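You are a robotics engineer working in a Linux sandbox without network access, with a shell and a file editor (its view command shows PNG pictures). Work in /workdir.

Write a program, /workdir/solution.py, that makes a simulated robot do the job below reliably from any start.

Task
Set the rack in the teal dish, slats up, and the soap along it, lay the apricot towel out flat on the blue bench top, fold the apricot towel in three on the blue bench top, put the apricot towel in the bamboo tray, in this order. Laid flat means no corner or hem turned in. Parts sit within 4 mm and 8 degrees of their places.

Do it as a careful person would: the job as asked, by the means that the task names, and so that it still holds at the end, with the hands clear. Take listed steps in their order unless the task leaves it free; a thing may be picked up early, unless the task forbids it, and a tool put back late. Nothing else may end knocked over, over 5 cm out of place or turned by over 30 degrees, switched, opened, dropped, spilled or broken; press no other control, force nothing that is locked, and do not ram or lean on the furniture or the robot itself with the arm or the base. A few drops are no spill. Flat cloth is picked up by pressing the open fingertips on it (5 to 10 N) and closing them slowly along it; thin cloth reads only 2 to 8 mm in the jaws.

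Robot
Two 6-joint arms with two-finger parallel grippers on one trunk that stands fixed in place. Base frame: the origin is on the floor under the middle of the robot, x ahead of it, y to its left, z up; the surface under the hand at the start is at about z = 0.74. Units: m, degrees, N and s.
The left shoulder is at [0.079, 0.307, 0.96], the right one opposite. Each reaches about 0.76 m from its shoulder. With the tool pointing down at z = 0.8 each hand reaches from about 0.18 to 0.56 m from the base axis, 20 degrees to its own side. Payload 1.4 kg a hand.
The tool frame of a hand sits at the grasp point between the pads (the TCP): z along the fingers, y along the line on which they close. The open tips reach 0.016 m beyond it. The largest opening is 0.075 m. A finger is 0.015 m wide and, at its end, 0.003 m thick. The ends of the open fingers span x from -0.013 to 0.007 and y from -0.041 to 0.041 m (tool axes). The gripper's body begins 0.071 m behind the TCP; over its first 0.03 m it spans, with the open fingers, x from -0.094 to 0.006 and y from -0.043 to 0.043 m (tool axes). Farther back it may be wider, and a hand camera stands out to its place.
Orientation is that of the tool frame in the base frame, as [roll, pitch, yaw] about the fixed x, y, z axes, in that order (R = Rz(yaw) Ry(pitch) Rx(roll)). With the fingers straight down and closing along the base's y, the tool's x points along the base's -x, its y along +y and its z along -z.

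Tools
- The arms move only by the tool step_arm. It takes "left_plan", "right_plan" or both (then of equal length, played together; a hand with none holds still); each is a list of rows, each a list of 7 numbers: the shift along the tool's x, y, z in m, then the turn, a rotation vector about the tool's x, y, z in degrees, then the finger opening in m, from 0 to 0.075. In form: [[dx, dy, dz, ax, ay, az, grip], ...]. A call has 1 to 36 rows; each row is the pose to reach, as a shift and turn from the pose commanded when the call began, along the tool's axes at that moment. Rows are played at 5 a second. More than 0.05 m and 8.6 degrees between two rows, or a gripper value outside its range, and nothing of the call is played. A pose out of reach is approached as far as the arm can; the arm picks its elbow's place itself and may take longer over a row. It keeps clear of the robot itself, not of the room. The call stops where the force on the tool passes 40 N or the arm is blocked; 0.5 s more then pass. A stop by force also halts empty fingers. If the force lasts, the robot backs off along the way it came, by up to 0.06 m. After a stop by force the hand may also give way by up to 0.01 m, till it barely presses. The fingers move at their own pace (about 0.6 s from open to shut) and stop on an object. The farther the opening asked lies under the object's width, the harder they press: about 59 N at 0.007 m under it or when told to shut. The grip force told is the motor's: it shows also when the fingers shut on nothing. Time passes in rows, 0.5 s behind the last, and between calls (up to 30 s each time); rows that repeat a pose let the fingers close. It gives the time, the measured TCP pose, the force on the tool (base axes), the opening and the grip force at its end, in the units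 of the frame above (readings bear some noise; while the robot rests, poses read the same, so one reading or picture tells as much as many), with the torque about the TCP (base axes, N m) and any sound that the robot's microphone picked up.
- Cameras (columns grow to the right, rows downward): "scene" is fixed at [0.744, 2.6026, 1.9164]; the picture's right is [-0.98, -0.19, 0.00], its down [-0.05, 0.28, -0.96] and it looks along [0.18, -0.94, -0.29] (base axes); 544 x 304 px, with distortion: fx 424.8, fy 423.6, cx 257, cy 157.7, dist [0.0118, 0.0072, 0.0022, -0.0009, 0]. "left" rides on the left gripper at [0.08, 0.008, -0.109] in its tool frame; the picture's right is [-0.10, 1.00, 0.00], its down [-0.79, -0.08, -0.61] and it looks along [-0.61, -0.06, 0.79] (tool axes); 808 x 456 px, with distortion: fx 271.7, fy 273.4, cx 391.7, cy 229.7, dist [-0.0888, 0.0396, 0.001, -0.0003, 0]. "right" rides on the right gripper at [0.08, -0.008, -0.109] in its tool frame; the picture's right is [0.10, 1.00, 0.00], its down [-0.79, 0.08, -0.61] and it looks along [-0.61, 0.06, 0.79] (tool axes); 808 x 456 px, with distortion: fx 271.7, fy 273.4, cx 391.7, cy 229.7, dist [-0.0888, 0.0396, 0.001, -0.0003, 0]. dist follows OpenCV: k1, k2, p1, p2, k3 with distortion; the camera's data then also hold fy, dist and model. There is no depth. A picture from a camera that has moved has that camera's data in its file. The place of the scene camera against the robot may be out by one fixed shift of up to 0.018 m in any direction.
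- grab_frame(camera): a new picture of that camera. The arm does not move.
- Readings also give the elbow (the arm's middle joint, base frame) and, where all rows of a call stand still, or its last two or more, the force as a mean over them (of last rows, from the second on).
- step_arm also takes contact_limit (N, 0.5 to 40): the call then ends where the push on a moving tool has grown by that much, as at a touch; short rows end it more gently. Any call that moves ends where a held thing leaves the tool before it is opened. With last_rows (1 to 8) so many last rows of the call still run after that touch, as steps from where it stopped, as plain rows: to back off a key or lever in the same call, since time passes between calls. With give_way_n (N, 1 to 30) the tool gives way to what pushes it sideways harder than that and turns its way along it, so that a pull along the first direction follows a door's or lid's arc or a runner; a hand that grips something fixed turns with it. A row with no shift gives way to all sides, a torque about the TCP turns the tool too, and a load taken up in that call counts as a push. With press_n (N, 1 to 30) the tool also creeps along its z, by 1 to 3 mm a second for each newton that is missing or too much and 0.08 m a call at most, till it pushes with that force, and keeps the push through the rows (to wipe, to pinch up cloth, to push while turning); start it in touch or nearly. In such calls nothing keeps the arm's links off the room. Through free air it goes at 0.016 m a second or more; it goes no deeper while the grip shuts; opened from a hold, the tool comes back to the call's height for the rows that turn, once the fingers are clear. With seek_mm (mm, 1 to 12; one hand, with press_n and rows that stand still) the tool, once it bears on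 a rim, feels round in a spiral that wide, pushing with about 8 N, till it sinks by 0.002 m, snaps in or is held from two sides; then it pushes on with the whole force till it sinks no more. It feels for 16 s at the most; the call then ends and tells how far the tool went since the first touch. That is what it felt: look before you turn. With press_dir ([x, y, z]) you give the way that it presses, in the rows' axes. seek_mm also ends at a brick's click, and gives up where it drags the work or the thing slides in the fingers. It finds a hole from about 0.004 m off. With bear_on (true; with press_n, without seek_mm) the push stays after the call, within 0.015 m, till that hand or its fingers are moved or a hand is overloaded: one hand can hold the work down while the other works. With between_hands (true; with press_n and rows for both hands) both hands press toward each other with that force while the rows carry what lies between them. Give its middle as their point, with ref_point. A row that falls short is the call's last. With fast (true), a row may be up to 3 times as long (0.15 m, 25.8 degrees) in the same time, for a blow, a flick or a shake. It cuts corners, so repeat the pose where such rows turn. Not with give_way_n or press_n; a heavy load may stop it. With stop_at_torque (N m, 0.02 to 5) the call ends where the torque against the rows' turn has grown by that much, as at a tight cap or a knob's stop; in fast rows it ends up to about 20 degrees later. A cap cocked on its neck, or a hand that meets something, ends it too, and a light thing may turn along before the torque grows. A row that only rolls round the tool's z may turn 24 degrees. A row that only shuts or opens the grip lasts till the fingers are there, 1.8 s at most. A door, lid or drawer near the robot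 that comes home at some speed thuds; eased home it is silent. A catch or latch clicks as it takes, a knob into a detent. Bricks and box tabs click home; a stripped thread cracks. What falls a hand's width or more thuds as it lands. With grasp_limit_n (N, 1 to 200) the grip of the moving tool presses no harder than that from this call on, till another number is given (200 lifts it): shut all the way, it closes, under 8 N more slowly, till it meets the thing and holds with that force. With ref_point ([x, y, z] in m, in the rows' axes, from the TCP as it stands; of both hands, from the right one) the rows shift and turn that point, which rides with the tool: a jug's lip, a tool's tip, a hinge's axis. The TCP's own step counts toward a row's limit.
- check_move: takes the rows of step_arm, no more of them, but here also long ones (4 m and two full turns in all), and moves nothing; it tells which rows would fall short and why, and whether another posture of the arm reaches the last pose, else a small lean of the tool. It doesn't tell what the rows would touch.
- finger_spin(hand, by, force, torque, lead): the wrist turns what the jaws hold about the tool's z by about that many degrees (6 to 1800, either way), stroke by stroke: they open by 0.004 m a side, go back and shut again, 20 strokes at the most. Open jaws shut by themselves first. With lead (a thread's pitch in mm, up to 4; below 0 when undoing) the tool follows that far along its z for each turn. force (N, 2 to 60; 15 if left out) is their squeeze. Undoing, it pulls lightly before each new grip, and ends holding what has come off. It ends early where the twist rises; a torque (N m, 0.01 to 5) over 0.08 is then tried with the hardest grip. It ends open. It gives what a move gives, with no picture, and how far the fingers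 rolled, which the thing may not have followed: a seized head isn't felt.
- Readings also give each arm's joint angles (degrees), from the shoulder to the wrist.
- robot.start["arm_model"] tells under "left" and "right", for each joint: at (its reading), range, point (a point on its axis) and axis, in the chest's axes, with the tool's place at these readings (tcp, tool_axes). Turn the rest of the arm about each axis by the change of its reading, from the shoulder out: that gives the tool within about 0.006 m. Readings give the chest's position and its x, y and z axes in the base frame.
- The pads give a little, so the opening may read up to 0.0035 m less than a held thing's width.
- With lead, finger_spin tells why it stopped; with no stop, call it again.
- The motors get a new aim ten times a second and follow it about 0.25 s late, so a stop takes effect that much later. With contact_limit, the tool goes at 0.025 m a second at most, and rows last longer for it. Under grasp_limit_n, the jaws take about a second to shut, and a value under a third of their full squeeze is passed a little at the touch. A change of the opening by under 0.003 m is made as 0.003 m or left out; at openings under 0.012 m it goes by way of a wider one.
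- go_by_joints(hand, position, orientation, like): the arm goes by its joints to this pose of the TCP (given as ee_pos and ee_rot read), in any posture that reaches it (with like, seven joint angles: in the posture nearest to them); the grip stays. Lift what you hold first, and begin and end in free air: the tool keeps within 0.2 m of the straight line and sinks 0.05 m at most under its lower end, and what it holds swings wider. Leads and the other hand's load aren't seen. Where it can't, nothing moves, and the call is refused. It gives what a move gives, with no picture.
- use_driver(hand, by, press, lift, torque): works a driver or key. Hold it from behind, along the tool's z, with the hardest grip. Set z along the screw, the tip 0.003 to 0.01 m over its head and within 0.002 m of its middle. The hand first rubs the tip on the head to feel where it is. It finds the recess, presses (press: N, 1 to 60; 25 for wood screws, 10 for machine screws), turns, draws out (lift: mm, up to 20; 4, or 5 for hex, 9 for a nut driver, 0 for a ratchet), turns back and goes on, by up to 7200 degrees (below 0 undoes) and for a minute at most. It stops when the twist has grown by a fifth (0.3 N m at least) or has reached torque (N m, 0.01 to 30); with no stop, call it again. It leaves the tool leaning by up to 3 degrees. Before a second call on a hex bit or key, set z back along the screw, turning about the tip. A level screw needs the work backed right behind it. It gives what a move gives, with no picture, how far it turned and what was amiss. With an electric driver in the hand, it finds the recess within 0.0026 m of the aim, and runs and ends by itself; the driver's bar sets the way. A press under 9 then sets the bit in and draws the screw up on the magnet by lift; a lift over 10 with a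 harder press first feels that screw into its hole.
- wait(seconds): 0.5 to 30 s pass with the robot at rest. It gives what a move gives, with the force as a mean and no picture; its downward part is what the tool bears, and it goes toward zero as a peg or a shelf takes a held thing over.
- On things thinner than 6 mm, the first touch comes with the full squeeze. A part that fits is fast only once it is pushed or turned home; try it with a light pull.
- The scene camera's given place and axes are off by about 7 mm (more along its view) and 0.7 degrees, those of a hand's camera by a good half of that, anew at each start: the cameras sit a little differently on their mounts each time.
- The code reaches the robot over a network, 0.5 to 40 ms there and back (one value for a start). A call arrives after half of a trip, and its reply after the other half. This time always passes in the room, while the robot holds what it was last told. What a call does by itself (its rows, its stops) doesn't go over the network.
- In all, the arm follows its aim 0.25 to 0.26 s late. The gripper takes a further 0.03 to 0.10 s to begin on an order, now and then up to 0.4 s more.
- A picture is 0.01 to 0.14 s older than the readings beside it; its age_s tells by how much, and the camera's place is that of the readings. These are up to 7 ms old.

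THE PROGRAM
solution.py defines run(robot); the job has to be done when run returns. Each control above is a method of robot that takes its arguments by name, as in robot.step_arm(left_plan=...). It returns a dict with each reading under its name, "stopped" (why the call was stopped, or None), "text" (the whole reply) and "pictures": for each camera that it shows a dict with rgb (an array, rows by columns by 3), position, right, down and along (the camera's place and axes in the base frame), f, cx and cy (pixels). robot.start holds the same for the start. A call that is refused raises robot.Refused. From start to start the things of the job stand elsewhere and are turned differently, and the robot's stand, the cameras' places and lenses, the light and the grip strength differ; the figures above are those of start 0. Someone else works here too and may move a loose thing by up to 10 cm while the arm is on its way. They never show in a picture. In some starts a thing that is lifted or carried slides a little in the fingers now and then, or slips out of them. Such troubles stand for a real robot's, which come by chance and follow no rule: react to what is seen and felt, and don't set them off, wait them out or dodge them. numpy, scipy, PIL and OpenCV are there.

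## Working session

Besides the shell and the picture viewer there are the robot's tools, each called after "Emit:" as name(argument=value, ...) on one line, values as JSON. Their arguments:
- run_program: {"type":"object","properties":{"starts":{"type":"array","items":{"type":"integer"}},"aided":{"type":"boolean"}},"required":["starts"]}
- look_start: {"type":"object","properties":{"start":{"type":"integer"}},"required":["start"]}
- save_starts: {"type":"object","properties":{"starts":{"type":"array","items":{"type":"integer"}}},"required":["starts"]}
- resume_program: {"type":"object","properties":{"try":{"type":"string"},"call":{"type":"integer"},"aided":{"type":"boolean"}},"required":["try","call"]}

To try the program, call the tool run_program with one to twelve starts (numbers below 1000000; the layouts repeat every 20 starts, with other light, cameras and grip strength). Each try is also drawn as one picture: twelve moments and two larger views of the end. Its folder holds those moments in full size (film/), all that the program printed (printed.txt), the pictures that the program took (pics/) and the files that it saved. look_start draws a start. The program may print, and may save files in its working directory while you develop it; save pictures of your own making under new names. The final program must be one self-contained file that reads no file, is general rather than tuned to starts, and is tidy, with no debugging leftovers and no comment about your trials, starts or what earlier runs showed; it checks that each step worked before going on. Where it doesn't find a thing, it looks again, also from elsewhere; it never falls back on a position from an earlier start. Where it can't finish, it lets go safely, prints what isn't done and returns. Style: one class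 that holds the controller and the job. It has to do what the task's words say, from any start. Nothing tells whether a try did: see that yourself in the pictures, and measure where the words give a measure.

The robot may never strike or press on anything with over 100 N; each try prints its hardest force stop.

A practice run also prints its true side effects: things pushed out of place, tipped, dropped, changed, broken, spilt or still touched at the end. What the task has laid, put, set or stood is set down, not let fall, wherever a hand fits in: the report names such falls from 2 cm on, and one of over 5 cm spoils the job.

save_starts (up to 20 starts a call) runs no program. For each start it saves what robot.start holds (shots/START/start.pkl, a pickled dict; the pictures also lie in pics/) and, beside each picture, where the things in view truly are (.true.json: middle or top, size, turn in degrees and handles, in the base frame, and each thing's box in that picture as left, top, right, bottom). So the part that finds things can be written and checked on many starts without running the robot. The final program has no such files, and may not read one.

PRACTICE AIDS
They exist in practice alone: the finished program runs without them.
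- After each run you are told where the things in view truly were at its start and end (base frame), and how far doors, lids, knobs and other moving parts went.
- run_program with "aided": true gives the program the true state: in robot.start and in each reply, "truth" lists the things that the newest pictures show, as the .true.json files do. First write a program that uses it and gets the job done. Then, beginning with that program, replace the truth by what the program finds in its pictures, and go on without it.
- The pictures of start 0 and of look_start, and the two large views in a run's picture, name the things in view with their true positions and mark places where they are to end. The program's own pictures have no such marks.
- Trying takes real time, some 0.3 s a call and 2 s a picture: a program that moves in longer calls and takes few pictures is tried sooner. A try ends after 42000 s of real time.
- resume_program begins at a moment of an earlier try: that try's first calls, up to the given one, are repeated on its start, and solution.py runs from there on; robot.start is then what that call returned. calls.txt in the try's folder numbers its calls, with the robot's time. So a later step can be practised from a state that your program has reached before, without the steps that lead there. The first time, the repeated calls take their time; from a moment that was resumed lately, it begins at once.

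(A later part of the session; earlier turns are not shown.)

```bash
cd /workdir; ls; ls dev | head -100; ls runs | tail -30; grep -c "self.note" solution.py; wc -l solution.py dev/clean45.py
```

```text
dev
pics
runs
shots
solution.py
start0
__pycache__
build.sh
clean.sh
clean42.py
clean45.py
common.py
core.py
cs.py
dry.py
ed.py
ev.sh
full.py
g_common.py
guard.npy
guard.py
harness.py
kin.py
lab.py
last.sh
lay.py
lg.sh
m.py
m_drop.py
m_fric.py
m_g1.py
m_parts.py
old
old21
old28
old30
old35
old36
old40
old42
old44
old45
old_air_cloth.txt
overlay.py
part0_head.py
part1_motion.py
part2_vision.py
part3_parts.py
part4_cloth.py
part5_clothsight.py
part6_spread.py
part7_fold.py
part8_job.py
part9_tail.py
relook.py
replay0.py
replay1.py
rp.py
sh.py
shapefit.py
sheet.py
study.py
study2.py
study3.py
tl.py
042_start514
042_start515
042_start516
042_start517
042_start518
042_start519
044_start500
044_start501
044_start502
044_start503
044_start504
044_start505
044_start506
044_start507
044_start508
044_start511
044_start512
044_start517
045_start523
045_start525
045_start526
045_start527
045_start529
045_start531
045_start532
045_start533
045_start534
045_start535
045_start536
045_start539
22
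  1978 solution.py
  1951 dev/clean45.py
  3929 total
```

```bash
cd /workdir; cp dev/clean45.py solution.py; grep -c "self.note" solution.py; cat dev/part7_fold.py
```

```text
0

    # ------------------------------------------------------------------ folding

    def end_corners(self, towel, hand, pull=0.0):
        """The near and the far corner of the flat towel's end on a hand's side, once the near one is pulled toward the robot."""
        swing = rot(2, SIDE[hand] * np.degrees(pull / 0.65))
        near, far = (towel.corners[i, SIDE[hand]] for i in (-1, 1))
        return [(near - pull * towel.ahead + swing @ (place - near), heading(swing @ (-i * towel.ahead - SIDE[hand] * towel.across)), 0.1)
                for place, i in ((near, -1), (far, 1))]

    def pull_for(self, towel, hand):
        """How far an end has to be pulled by the other hand till the hand on its side reaches its far corner; None if it can't."""
        hem = heading(towel.ahead)
        for pull in np.arange(0.0, 0.115, 0.01):
            near, far = self.end_corners(towel, hand, pull)
            if not self.corner_pose(OTHER[hand], near, hem):
                return None
            if self.corner_pose(hand, far, hem):
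                return pull
        return None

    def pull_corner(self, hand, point):
        """Draw a held corner to a point, as low as can be with the wrist out of the other arm's way."""
        poses = ((at(point, height), facing(yaw * SIDE[hand], tilt))
                 for height in (0.02, 0.035, 0.05, 0.065, 0.08) for tilt in (48, 42) for yaw in (-40, -30, -50, -70))
        tip, axes = next((pose for pose in poses if self.can_be(hand, pose[0] - pose[1] @ TIP, pose[1])), (point, self.pose(hand)[1]))
        self.rise([hand], tip[2] - TOP)
        self.move(hand, tip - axes @ TIP, axes, pace=0.012, hold=1)

    def take_end(self, towel):
        """Pinch up both corners of one end of the flat towel; gives the hand that has the far one, or None."""
        pulls = {hand: self.pull_for(towel, hand) for hand in HANDS}
        hand = min((hand for hand in HANDS if pulls[hand] is not None), key=pulls.get, default=None)
        self.note("pulls", pulls)
        if hand is None:
            return None
        puller, hem = OTHER[hand], heading(towel.ahead)
        near, far = self.end_corners(towel, hand)[0], self.end_corners(towel, hand, pulls[hand])[1]
        self.move(hand, *self.air_pose(hand, at(far[0] - 0.13 * towel.ahead + 0.14 * SIDE[hand] * towel.across, 0.19), 18), OPEN)
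        if not self.take_corner(puller, [near], near[0], 0.01, hem):
            return None
        start, error = self.tip(puller), np.zeros(3)
        for pull in max(0.0, pulls[hand] - 0.02) + np.arange(0.0, 0.05, 0.015):
            self.pull_corner(puller, start - pull * towel.ahead)
            place, inward, leg = self.end_corners(towel, hand, pull + 0.015)[1]
            far = place + error, inward, leg
            seen = self.same_corner(self.corners_in(self.chart([self.look(hand)])), far, 0.05)
            self.note("corners", [seen] if seen else [])
            far = seen or far
            error = far[0] - place
            if self.corner_pose(hand, (far[0] + 0.004 * towel.ahead, *far[1:]), hem):
                break
        if self.has_cloth(puller) and self.take_corner(hand, [far], far[0], 0.01, hem):
            return hand
        self.let_go([puller])
        return None

    def lead_end(self, hand, half, legs):
        """Lead the end that the hands hold, one hand by its far corner, along legs (points, skew, speed); tells whether both hold on."""
        for middles, skew, speed in legs:
            attitudes = {h: self.edge_attitude(h, middles[-1] + half * SIDE[h] * rot(2, skew)[:, 1], skew) for h in HANDS}
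            if abs(skew) > 60:
                attitudes[OTHER[hand]] = 50, 10 * SIDE[hand], 0  # keeps the wrist that reaches across from the other arm
            if not self.lead_edge(middles, attitudes, speed, half, skew):
                return False
            self.note("stroke")
        return True

    def fold(self, towel):
        """Lift the flat towel by one end and lower it to and fro, so that it lies in three layers; gives its measures, or None.

        The second and the third layer are steered over where the first one is seen to have landed.
        """
        hand = self.take_end(towel)
        if hand is None:
            return None
        side, half = SIDE[hand], min(self.apart() / 2 + 0.004, TOWEL[1] / 2 - 0.02)
        start, skew = (self.tip("left") + self.tip("right")) / 2, -15.0 * side
        stack = self.free_spot((TOWEL[0] / 3 + 0.02, TOWEL[1] + 0.02), skew, (0.56, -0.02 * side))
        ahead, aside = rot(2, skew)[:, 0], side * rot(2, skew)[:, 1]
        peeled, over = at(start + [0.02, -0.1 * side, 0.0], 0.28), stack + 0.017 * aside  # the free end hangs toward the near corner
        self.note("end", round(half, 3), stack)
        if not self.lead_end(hand, half, (
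                ([at(start, 0.07), at(start + [0.015, -0.025 * side, 0.0], 0.11)], -84 * side, 0.11),
                ([peeled], -65 * side, 0.13),
                ([at((peeled + stack) / 2, 0.43)], -45 * side, 0.13),
                ([at(over + 0.02 * ahead, 0.48)], skew, 0.11),
                ([at(over + 0.06 * ahead, 0.455)], skew, 0.08),
                ([at(over + 0.06 * ahead, 0.435), at((over + stack) / 2 - 0.078 * ahead, 0.315)], skew, 0.09))):
            return None
        expected = stack + 0.015 * ahead + TOWEL[1] / 2 * aside
        edge = self.edge_near(self.chart([self.look(OTHER[hand])]), expected, aside)
        self.note("first", stack, ahead, aside, None if edge is None else (edge - expected) @ aside)
        if edge is not None:
            stack = stack + edge - expected
        if not self.lead_end(hand, half, (([at(stack + 0.067 * ahead, 0.165)], skew, 0.09),
                                          ([at(stack - 0.05 * ahead, 0.045), at(stack - 0.062 * ahead, 0.028)], skew, 0.09))):
            return None
        self.let_go(HANDS, 0.035)
        self.note("stroke")
        towel = self.inspect(stack, TOWEL[0] / 3, 0.012)
        return towel if self.is_folded(towel) else None

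    def is_folded(self, towel, margin=0.035):
        """Whether the towel's outline is a neat rectangle of its width by a third of its length; the later, the less strictly."""
        if towel is None:
            return False
        short, long = sorted((towel.span, towel.depth))
        margin += 0.02 * (self.reading["time_s"] / PATIENCE) ** 2
        return abs(short - TOWEL[0] / 3) < 0.04 and abs(long - TOWEL[1]) < margin and towel.area > 0.85 * short * long

    # ------------------------------------------------------------------ into the tray

    def carry_stack(self, points, yaw, speed=0.1):
        """Lead the left hand with the folded towel along points; tells whether it holds on."""
        roll = np.clip(yaw - heading(points[-1] - SHOULDER["left"]), -104, 104)
        self.sweep({"left": points}, {"left": (0, roll, 0)}, speed)
        return self.has_cloth("left")

    def take_stack(self, towel, inset):
        """Pinch the folded towel that far from its left end and lift it there; gives the hand's yaw if all layers came along.

        The hand leans, so that the outer finger stands on the bench and sweeps up the lowest layer too.
        """
        hand, end = "left", towel.middle + towel.across * towel.span / 2
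        pose = self.pinch_pose(hand, end - inset * towel.across, heading(towel.across))
        self.make_room(OTHER[hand])
        end = pose and self.edge_near(self.hover(hand, pose[0] + [0, 0, 0.02], pose[1]), end, towel.across)
        pose = None if end is None else self.pinch_pose(hand, end - inset * towel.across, heading(towel.across))
        if pose is None:
            return None
        axes = turn(-11 * towel.ahead) @ pose[1]
        place = end - inset * towel.across - axes @ TIP
        if self.pinch(hand, place, axes, 0.07, 9, 0.03, -0.02 * towel.across) and self.width(hand) > 0.006:
            start, yaw = self.tip(hand), wrap(heading(pose[1][:, 1]) - 90)
            self.carry_stack([at(start, 0.05), at(start - 0.08 * towel.across, 0.135)], yaw)
            chart = self.chart([self.look(hand)])
            spots = [end - i * towel.across + j * towel.ahead for i in (0.025, 0.035, 0.045) for j in np.arange(0.0, 0.06, 0.01)]
            self.note("stack", inset, self.width(hand), self.cells(chart, chart.cloth, spots).mean().round(2))
            if self.cells(chart, chart.cloth, spots).mean() < 0.4 and self.has_cloth(hand):
                return yaw
            self.carry_stack([at(start, 0.04), at(start, 0.02)], yaw)
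        self.note("thin", inset, self.width(hand))
        self.let_go([hand], 0.04)
        return None

    def put_in_tray(self, towel):
        """Carry the folded towel by one end and lay it in the tray; tells whether it lies there."""
        hand = "left"
        self.views_of({hand: self.thing("tray")[0]}, 0.17, 0.22, 5)
        for inset in (0.03, 0.026, 0.03, 0.026):
            yaw = self.take_stack(towel, inset)
            if yaw is not None:
                break
            towel = self.inspect(towel.middle, TOWEL[0] / 3, 0.012)
            if not self.is_folded(towel, 0.04):
                return False
        else:
            return False
        held = self.carry_stack([at(self.tip(hand) - 0.02 * towel.across, 0.33)], yaw) and self.lay_in_tray(towel, yaw)
        self.let_go([hand], 0.04)
        return held and self.in_tray()

    def lay_in_tray(self, towel, yaw):
        """Lower the hanging stack into the tray, and once more if its free end lands aside; tells whether the hand holds on.

        The free end touches down while the hand comes back, so that it trails.
        """
        place, axes = self.thing("tray")
        axes = rot(2, wrap(heading(axes[:, 0]), 180))
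        turned = yaw + heading(axes[:, 0]) + 90 - heading(towel.ahead)
        steps = np.array([(0.14, 0.32), (0.14, 0.28), (0.115, 0.235), (0.075, 0.18), (-0.015, 0.125), (-0.085, 0.07), (-0.115, 0.04),
                          (-0.115, 0.022)])
        asides, back = np.array([0.007, 0.018]), []
        for _ in range(3):
            lower = [at(place + axes @ [ahead, np.interp(ahead, (-0.085, 0.075), asides), 0.0], up) for ahead, up in steps]
            if not (self.carry_stack(back + lower[:1], turned) and self.carry_stack(lower[1:], turned, 0.08)):
                return False
            expected = place + axes @ [0.065, towel.depth / 2 + 0.007, 0.0]
            edge = self.edge_near(self.chart([self.look("left")], 0.016), expected, axes[:, 1], on_bench=False)
            stray = 0.0 if edge is None else (edge - expected) @ axes[:, 1]
            self.note("down", edge is not None, round(stray, 4), asides)
            if abs(stray) < 0.026:
                break
            asides, back = asides + np.sign(stray) * np.array([0.005, -0.025]), lower[:1:-1]
        return True

    def in_tray(self):
        """Whether the towel lies folded inside the tray."""
        place = self.thing("tray")[0]
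        views = [view for back, aside in ((0.2, -0.04), (0.19, 0.05), (0.06, 0.0))
                 for view in self.views_of({"left": place + [0, aside, 0]}, back, 0.23, 0)]
        towel = self.measure(self.chart(views, 0.018))
        self.note("inspect", towel)
        return self.is_folded(towel, 0.042) and all(self.distance("tray", c) < 0.008 for c in towel.corners.values())
```

```bash
cd /workdir/dev; cat part8_job.py part9_tail.py; cat build.sh clean.sh; cat g_common.py full.py; cat /tmp/c1.py
```

```text
    # ------------------------------------------------------------------ the job

    def towel_job(self):
        """Lay the towel out, fold it and put it in the tray; from the start again if it comes apart."""
        if "tray" not in self.found:
            self.find("tray", "left")
        while self.steps_done < 5:
            self.steps_done = 2
            towel = self.spread_out()
            self.steps_done = 3
            self.check_parts()
            towel = self.fold(towel)
            if towel:
                self.steps_done = 4
                self.steps_done += self.put_in_tray(towel)

    def let_go_safely(self):
        """Set down whatever the hands hold."""
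        if all(self.hold.values()):
            self.hand_over("left")
        for hand in HANDS:
            if self.hold[hand]:
                self.set_down(hand)
            elif self.grip[hand] == 0.0:
                self.lower_part(hand)
                self.set_grip([hand], OPEN, 3)

    def run(self):
        try:
            self.survey()
            for name in ("rack", "soap"):
                self.seat(name, self.thing(name) if name in self.found else None)
                self.steps_done += 1
            self.towel_job()
            self.check_parts()
        except (RuntimeError, self.robot.Refused) as trouble:
            print(f"Stopped: {trouble}. Not done: {', '.join(STEPS[self.steps_done:] or STEPS[1:2])}.")
            self.let_go_safely()
        self.park(HANDS)


def run(robot):
    BenchJob(robot).run()
#!/bin/bash
# build.sh [harness main file]  -> ../solution.py ; always writes core.py
cd /workdir/dev
cat part[0-9]*.py > core.py
if [ -n "$1" ]; then cat core.py harness.py $1 > ../solution.py; else cp core.py ../solution.py; fi
python3 -c "import ast;ast.parse(open('/workdir/solution.py').read())"
#!/bin/bash
cd /workdir/dev; ./build.sh; grep -v '^ *self\.note(' core.py > ../solution.py
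python3 - <<'P'
import ast,re
s=open('/workdir/solution.py').read(); t=ast.parse(s)
assert 'note(' not in s
names=[n.name for n in ast.walk(t) if isinstance(n,ast.FunctionDef)]
for n in names:
    if len(re.findall(r'\b'+n+r'\b',s))<2: print('unused def',n)
for n in t.body:
    if isinstance(n,ast.Assign):
        for x in ast.walk(n.targets[0]):
            if isinstance(x,ast.Name) and len(re.findall(r'\b'+x.id+r'\b',s))<2: print('unused const',x.id)
for f in ast.walk(t):
    if isinstance(f,ast.FunctionDef):
        st={x.id for x in ast.walk(f) if isinstance(x,ast.Name) and isinstance(x.ctx,ast.Store)}|{a.arg for a in f.args.args}
        ld={x.id for x in ast.walk(f) if isinstance(x,ast.Name) and isinstance(x.ctx,ast.Load)}
        if st-ld-{'_','self'}: print('unused var',f.name,st-ld-{'_','self'})
for a in set(re.findall(r'(?:view|self)\.(\w+)',s)):
    if len(re.findall(r'\b'+a+r'\b',s))<2: print('lone attr',a)
print(len(s.splitlines()),'lines; longest',max(map(len,s.splitlines())))
P
def done(J):
    J.robot.save(); t=J.towel_truth(); print(J.robot.n,'w',J.width('left'),J.width('right'),'sim',J.robot.time,'real', round(time.time() - J.robot.t0))
def grab(J,h,pt,along=None,op=0.05,force=7,pile=.008):
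    o=J.pinch_pose(h,at(pt,0),along); log('  pinch pose',h,pt,along,o and (round(heading(o[1][:,1])-90),round(np.degrees(np.arccos(-o[1][2,2])))))
    if o is None: raise RuntimeError('no pinch pose')
    p,R=o
    J.rise([h],0.09); J.follow({h:[(p+[0,0,.09],R,op),(p+[0,0,.05],R,op)]},hold=1); J.look(h)
    ok=J.pinch(h,p,R,op,force,pile); J.look(h); J.say('pinched %s %.4f'%(ok,J.width(h))); return ok
def prep(J):
    J.survey(); J.park(['left'])
    if 'basket' not in J.found: J.find('basket','right')
    if 'tray' not in J.found: J.find('tray','left')
def near(J,h):
    K=J.corners(); d=np.linalg.norm(K-J.tip(h),axis=1); return 'ABCD'[d.argmin()]+' %.3f'%d.min()
def run(robot):
    J = begin(robot); J.LIMIT=1100
    for name in ('fold','put_in_tray','check_parts','seat'):
        def wrap_(f,name):
            def g(*a):
                r=f(*a); log('  ##',name.upper(),J.robot.n,round(J.robot.time),bool(r),J.true_off('rack','dish'),'|',J.true_off('soap','dish')); return r
            return g
        setattr(Dev,name,wrap_(getattr(Dev,name),name))
    try: J.run()
    except Exception: print(traceback.format_exc()[-600:])
    print('steps',J.steps_done); done(J)
    if START%20 in (3,6) and J.steps_done==5:
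      try:
        q=np.array([10.,62.,5.,60.,90.,0.]); p,R=J.forward('right',q)
        r=J.robot.go_by_joints(hand='right',position=p.tolist(),like=np.insert(q,2,0.).tolist(),orientation=Rotation.from_matrix(R).as_euler('xyz',degrees=True).tolist())
        J.reading.update(r); log('ELBOW',p,r['right_joint angles']); J.park(HANDS); log('ELBOW',J.reading['right_joint angles'])
      except Exception: log('ELBOW',traceback.format_exc()[-400:])
import re,glob,sys,ast,numpy as np
for d in sorted(glob.glob('/workdir/runs/'+sys.argv[1])):
    L=[l for l in open(d+'/log.txt') if '##' in l]; o=[]
    def K(l): return np.array(ast.literal_eval(re.search(r'\[\[-?\d+, -?\d+, -?\d+\].*?\]\]',l).group(0)))
    def f(l):
        k=K(l); return '%3d %3d'%tuple(np.linalg.norm((k[a]-k[b])[:2]) for a,b in sorted(((0,1),(2,3)),key=lambda p:k[list(p),2].sum()))
    for i,l in enumerate(L):
        if '## FOLD' in l and 'inspect' in L[i-1]: o.append('\n   fold '+f(L[i-1])+' top '+re.search(r'top (\d+)',L[i-1]).group(1))
        if '## stack' in l: o.append('| up '+f(l))
        if '## down' in l: o.append('| down '+f(l))
        if '## PUT_IN' in l and 'inspect' in L[i-1]: o.append('| tray '+f(L[i-1])+' top '+re.search(r'top (\d+)',L[i-1]).group(1))
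    print(d[-3:],*o)
```

```bash
cd /workdir/dev; export PYTHONPATH=$PYTHONPATH:.:/tmp; python3 /tmp/c1.py '044*'; grep "##" ../runs/044_start504/log.txt | tail -14; cat harness.py; cat /tmp/v3.py /tmp/v4.py
```

```text
500 
   fold 264 240 top 38 | up 172 136 | down 205 232 | down 230 216 | down 213 228 | tray 210 261 top 33
501 
   fold 264 249 top 43 | up 153 156 | down 206 249 | down 195 247 | down 217 248 | tray 228 257 top 33
502 
   fold 266 234 top 32 | up 194 140 | down 191 212 | down 204 236 | down 202 231 | tray 198 261 top 42
503 
   fold 264 241 top 30 | up 171 156 | down 205 251 | tray 205 264 top 33
504 
   fold 263 250 top 32 | up 174 142 | down 194 232 | down 194 245 | down 194 246 | tray 192 260 top 41
505 
   fold 262 248 top 29 | up 156 164 | down 188 250 | tray 194 250 top 40
506 
   fold 263 252 top 40 | up 148 148 | down 175 226 | tray 193 255 top 59
507 
   fold 247 243 top 46 | up 166 136 | down 218 246 | down  57 239 | down  81 240 | tray  81 252 top 57
508 
   fold 264 224 top 34 | up 167 134 | down 244 200 | tray 245 241 top 44
511 
   fold 265 251 top 33 | up 185 170 | down 199 244 | tray 199 257 top 37 
   fold 264 253 top 32 | up 178 167 | down 260 247 | tray 258 261 top 34
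512 
   fold 264 239 top 30 | up 207 162 | down 173 238 | down 173 242 | tray 178 259 top 38
517 
   fold 263 250 top 30 | up 138 166 | down 245 232 | tray 257 262 top 37
  ## first 250 seen 11 TRUE low corners (ahead, aside) [(70, -128, 3), (64, 135, 5)]
  ## stroke 251 LB9 RA23 [[597, -158, 166], [645, 75, 164], [657, 93, 5], [594, -162, 3]] box [[458, -123], [594, -162], [657, 93], [520, 133]] top 180 0.36
  ## stroke 252 LB8 RA27 [[483, -129, 33], [523, 107, 26], [656, 94, 4], [594, -162, 3]] box [[458, -123], [594, -162], [656, 94], [519, 133]] top 45 0.36
  ## stroke 254 [[440, -119, 4], [506, 123, 7], [656, 94, 4], [594, -162, 3]] box [[440, -119], [594, -162], [656, 94], [519, 132]] top 32 0.37
  ## inspect0 257 mid [ 0.554 -0.016] yaw -14 span 0.278 depth 0.164 ext [0.17  0.282] area 0.0433 diag 0.300 flat False TRUE 0.37 top 32 diag 303 298 [[441, -118, 4], [507, 124, 7], [657, 95, 4], [595, -161, 3]] 
  ## inspect 260 mid [ 0.555 -0.014] yaw -14 span 0.281 depth 0.164 ext [0.171 0.286] area 0.0423 diag 0.302 flat False TRUE 0.37 top 32 diag 303 298 [[441, -118, 4], [507, 124, 7], [657, 95, 4], [595, -161, 3]] 
  ## FOLD 260 474 True [1 0 7] 1 0 | [ 2 -1 30] 0 0
  ## stack 270 0.03 0.0099 0.0 LB71 [[440, -110, 4], [489, 24, 149], [615, 26, 127], [597, -148, 3]] 0.21
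  ## down 274 True -0.029 [0.007 0.018] LB64 [[484, 273, 17], [272, 369, 65], [288, 479, 8], [472, 417, 7]] box [[272, 369], [484, 273], [526, 429], [288, 479]] top 74 0.31
  ## down 277 True 0.011 [-0.002  0.056] LB63 [[521, 318, 22], [280, 367, 59], [287, 480, 8], [480, 454, 8]] box [[287, 480], [280, 367], [521, 318], [521, 481]] top 70 0.31
  ## down 280 True 0.015 [0.002 0.041] LB62 [[526, 319, 40], [286, 375, 58], [303, 485, 9], [493, 444, 8]] box [[286, 375], [526, 319], [534, 480], [303, 485]] top 69 0.32
  ## inspect 288 mid [0.411 0.41 ] yaw -5 span 0.153 depth 0.277 ext [0.295 0.156] area 0.0406 diag 0.305 flat False TRUE 0.35 top 41 diag 280 246 [[526, 319, 40], [267, 346, 11], [306, 490, 10], [493, 444, 8]] 
  ## PUT_IN_TRAY 288 544 True [1 0 7] 1 0 | [ 2 -1 30] 0 0
  ## CHECK_PARTS 290 548 False [1 0 7] 1 0 | [ 2 -1 30] 0 0


# ======================= development harness (not part of the final program) =======================
import re, os, sys, pickle, time, traceback
sys.path.insert(0, '/workdir/dev')
import overlay
np.set_printoptions(precision=3, suppress=True, linewidth=200)
START = int(os.getcwd().split('start')[-1]) if 'start' in os.getcwd() else 0
LOG = open('log.txt', 'w', buffering=1)
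def log(*a): print(*a, file=LOG)
class Spy:
    def __init__(s, robot, n=0):
        s.r = robot; s.start = robot.start; s.Refused = robot.Refused; s.n = n; s.job = None; s.truth = {}; s.t0 = time.time(); s.time = 0
        for t in robot.start.get('truth', []): s.truth[t['name']] = t
    def __getattr__(s, name):
        f = getattr(s.r, name)
        def g(**k):
            s.save(); r = f(**k); s.n += 1; s.time = r.get('time_s', s.time)
            for t in r.get('truth', []): s.truth[t['name']] = t
            who = '<'.join(fr.name for fr in traceback.extract_stack()[-2:-7:-1] if fr.name not in ('step', 'follow', 'look', 'run', 'main', '<module>'))
            if name == 'step_arm':
                hs = [h for h in HANDS if h + '_plan' in k]; s.job.reading.update(r)
                log(s.n, '%.1f' % s.time, who, len(k[hs[0] + '_plan']), *[f"{h[0].upper()}{(s.job.tip(h) - [0, 0, TOP]).round(3)} w{r[h + '_gripper_width']:.4f} F{r[h + '_wrist_force']}" for h in hs], (r['stopped'] or '')[:90], *[x[:200] for x in r['text'].splitlines() if re.search('short|reach|clear of|itself', x)][:1])
            return r
        return g
    def save(s):
        d = {k: v for k, v in s.job.__dict__.items() if k != 'robot'}
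        d['reading'] = {k: v for k, v in d['reading'].items() if k not in ('pictures', 'text')}
        os.makedirs('st', exist_ok=True); pickle.dump(d, open(f'st/{s.n}.pkl', 'wb'))
class Dev(BenchJob):
    def look(s, hand):
        before = {k: pickle.loads(pickle.dumps(v)) for k, v in s.__dict__.items() if k not in ('robot', 'reading')}
        before['reading'] = {k: v for k, v in s.reading.items() if k not in ('pictures', 'text')}
        v = super().look(hand); n = s.robot.n
        pickle.dump(dict(pic=v.picture, cam=hand, job=before, truth=dict(s.robot.truth)), open(f'p{n:03d}_{hand}.pkl', 'wb'))
        t = s.towel_truth()
        log(n, 'look', hand, sorted(v.seen - {'bench'}))
        return v
    def report(s, tag, name, pose):
        d = s.thing('dish'); e = pose[0] + pose[1][:, 2] * SIZE[name][2] / 2 - d[0] - [0, 0, .008]
        log('   ', tag, name, 'est', (e * 1e3).round(1), round(wrap(heading(pose[1][:, 0]) - heading(d[1][:, 0]), 180), 1), round(np.degrees(np.arccos(min(1, pose[1][2, 2])))), 'true', s.true_off(name, 'dish'))
    def held_pose(s, v, name, held):
        h = super().held_pose(v, name, held); s.report('held' if h is not held else 'NOT SEEN held', name, (v.tool[0] + v.tool[1] @ h[0], v.tool[1] @ h[1])); return h
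    def part_seen(s, v, name):
        p = super().part_seen(v, name)
        if p is not None and np.linalg.norm(p[0] - s.thing('dish')[0]) < .05: s.report('seen', name, p)
        return p
    def shift(s):
        return np.r_[s.thing('dish')[0][:2] - s.robot.truth['teal soap dish']['centre'][:2], 0]
    def corners(s): return np.array(s.towel_truth()['own_corners']) + s.shift()
    def say(s, tag):
        t = s.towel_truth(); log('  ##', tag, t['own_corners'], t['lies_open'], t['top_z'])
    def note(s, tag, *x):
        K = s.corners() - [0, 0, TOP]; t = s.towel_truth()
        def nm(p): d = np.linalg.norm(K + [0, 0, TOP] - p, axis=1); return 'ABCD'[d.argmin()] + '%d' % (d.min() * 1e3)
        if tag in ('corners', 'again'): log('  ##', tag, [(c[0][:2].round(3).tolist(), round(c[1]), round(float(c[2]), 3), nm(c[0])) for c in x[0]])
        elif tag[:7] == 'inspect':
            w = x[0]; d = lambda a, b: int(np.linalg.norm(K[a] - K[b]) * 1e3)
            log('  ##', tag, s.robot.n, w and 'mid %s yaw %d span %.3f depth %.3f ext %s area %.4f diag %.3f flat %s' % (w.middle[:2].round(3), heading(w.ahead), w.span, w.depth, w.extent.round(3), w.area, w.diagonal, s.lies_flat(w)),
                'TRUE', t['lies_open'], 'top', int((t['top_z'] - TOP) * 1e3), 'diag', d(0, 2), d(1, 3), (K * 1e3).round().astype(int).tolist(), {k: v for k, v in t.items() if k not in ('name', 'centre', 'corners', 'own_corners', 'top_z', 'lies_open', 'box')} or '')
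        elif tag == 'first':
            st, ah, asd, e = x; log('  ## first', s.robot.n, 'seen', e and round(e * 1e3), 'TRUE low corners (ahead, aside)', [(round((k - st) @ ah * 1e3), round((k - st) @ asd * 1e3), round(k[2] * 1e3)) for k in sorted(K, key=lambda k: k[2])[:2]])
        elif tag == 'fresh': log('  ##', tag, (x[0] - [0, 0, TOP]).round(3), nm(x[0]), *x[1:])
        else: log('  ##', tag, s.robot.n, *x, *[h[0].upper() + nm(s.tip(h)) for h in HANDS if s.has_cloth(h)], (K * 1e3).round().astype(int).tolist(), *(['box', ((np.array(t['corners']) + s.shift())[:, :2] * 1e3).round().astype(int).tolist(), 'top', int((t['top_z'] - TOP) * 1e3)] if tag in ('stroke', 'down', 'hanging') else []), t['lies_open'])
        if tag == 'round' and s.robot.time > s.LIMIT: raise RuntimeError('time')
        for h in s.SNAP.get(tag, ()):
            pic = s.robot.grab_frame(camera=h)['pictures'][h]; pickle.dump(dict(pic=pic), open(f'p{s.robot.n:03d}_{tag.replace(" ", "")}.pkl', 'wb'))
    LIMIT, SNAP = 1e9, {}
    def towel_truth(s): return s.robot.truth.get('apricot towel')
    def true_off(s, a, b):
        T = s.robot.truth; N = dict(dish='teal soap dish', rack='slatted soap rack', soap='lavender guest soap')
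        if N[a] not in T or N[b] not in T: return None
        A, B = T[N[a]], T[N[b]]
        return '%s %d %d' % (((np.array(A['centre']) - B['centre']) * 1e3).round().astype(int), wrap(A['yaw'] - B['yaw'], 180), A['tilt'])
def begin(robot, resume=None):
    """resume=(try, call): take the job's state from that try"""
    spy = Spy(robot, resume[1] if resume else 0)
    if resume:
        J = Dev.__new__(Dev); J.__dict__.update(pickle.load(open(f'/workdir/runs/{resume[0]}/st/{resume[1]}.pkl', 'rb'))); J.robot = spy
    else:
        J = Dev(spy)
    spy.job = J
    return J
from tl import *
import re
rows=[]
for d in sorted(glob.glob('/workdir/runs/'+sys.argv[1])):
    run=os.path.basename(d); L=open(d+'/log.txt').read().splitlines()
    for i,l in enumerate(L):
        if 'PUT_IN_TRAY' in l:
            n=int(l.split()[2]); 
            try: Q=[load(run,n+k) for k in (-4,-2,0)]
            except Exception as e: print(run,n,e); continue
            J=Q[-1][0]; V=[q[1] for q in Q]; c=J.chart(V,.018); f=J.measure(c)
            p,R=J.thing('tray'); R=rot(2,wrap(heading(R[:,0]),180))
            im=np.ascontiguousarray(top(J,V,p,.018,(.19,.15),.001)[...,::-1])
            P=lambda q:np.c_[(p[1]+.15-q[:,1])*1000,(p[0]+.19-q[:,0])*1000].round().astype(np.int32)
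            for o in c.outlines: cv2.polylines(im,[P(o)],True,(0,0,255),1)
            T=Q[-1][2]['apricot towel']; sh=np.r_[J.thing('tray')[0][:2]-Q[-1][2]['bamboo tray']['centre'][:2],0]
            for k in np.array(T['own_corners'])+sh: cv2.circle(im,tuple(P(k[None])[0].tolist()),3,(255,0,0),-1)
            cv2.polylines(im,[P(np.array(T['corners'])+sh)],True,(255,0,0),1)
            cv2.putText(im,f'{run[-3:]} {n} {f.span:.3f} {f.depth:.3f} top {T["top_z"]-TOP:.3f}',(3,13),0,.45,(0,0,0),1); rows.append(im[:380,:300])
ims=rows; ims+=[ims[0]*0]*(-len(ims)%5); cv2.imwrite('/tmp/z.png',np.vstack([np.hstack(ims[i:i+5]) for i in range(0,len(ims),5)]))
from tl import *
import re
rows=[]
for d in sorted(glob.glob('/workdir/runs/'+sys.argv[1])):
    run=os.path.basename(d); L=open(d+'/log.txt').read().splitlines()
    for i,l in enumerate(L):
        if '## down' in l:
            n=int(l.split()[2]); J,v,TT=load(run,n); c=J.chart([v],.016)
            p,R=J.thing('tray'); R=rot(2,wrap(heading(R[:,0]),180))
            im=np.ascontiguousarray(top(J,[v],p,.016,(.19,.15),.001)[...,::-1])
            P=lambda q:np.c_[(p[1]+.15-q[:,1])*1000,(p[0]+.19-q[:,0])*1000].round().astype(np.int32)
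            for o in c.outlines: cv2.polylines(im,[P(o)],True,(0,0,255),1)
            T=TT['apricot towel']; sh=np.r_[J.thing('tray')[0][:2]-TT['bamboo tray']['centre'][:2],0]
            for k in np.array(T['own_corners'])+sh: cv2.circle(im,tuple(P(k[None])[0].tolist()),3,(255,0,0),-1)
            cv2.polylines(im,[P(np.array(T['corners'])+sh)],True,(255,0,0),1)
            cv2.polylines(im,[P(block(.329,.209,0,0)[[0,2,6,4]]@R.T+p)],True,(0,255,0),1)
            w=l.split(); cv2.putText(im,f'{run[-3:]} {n} {w[3][0]} {w[4]} '+re.search(r'\[(.*?)\]',l).group(1),(3,13),0,.45,(0,255,255),1); rows.append(cv2.resize(im[:380,:300],(240,304),interpolation=cv2.INTER_AREA))
ims=rows; ims+=[ims[0]*0]*(-len(ims)%8); cv2.imwrite('/tmp/z.png',np.vstack([np.hstack(ims[i:i+8]) for i in range(0,len(ims),8)]))
```

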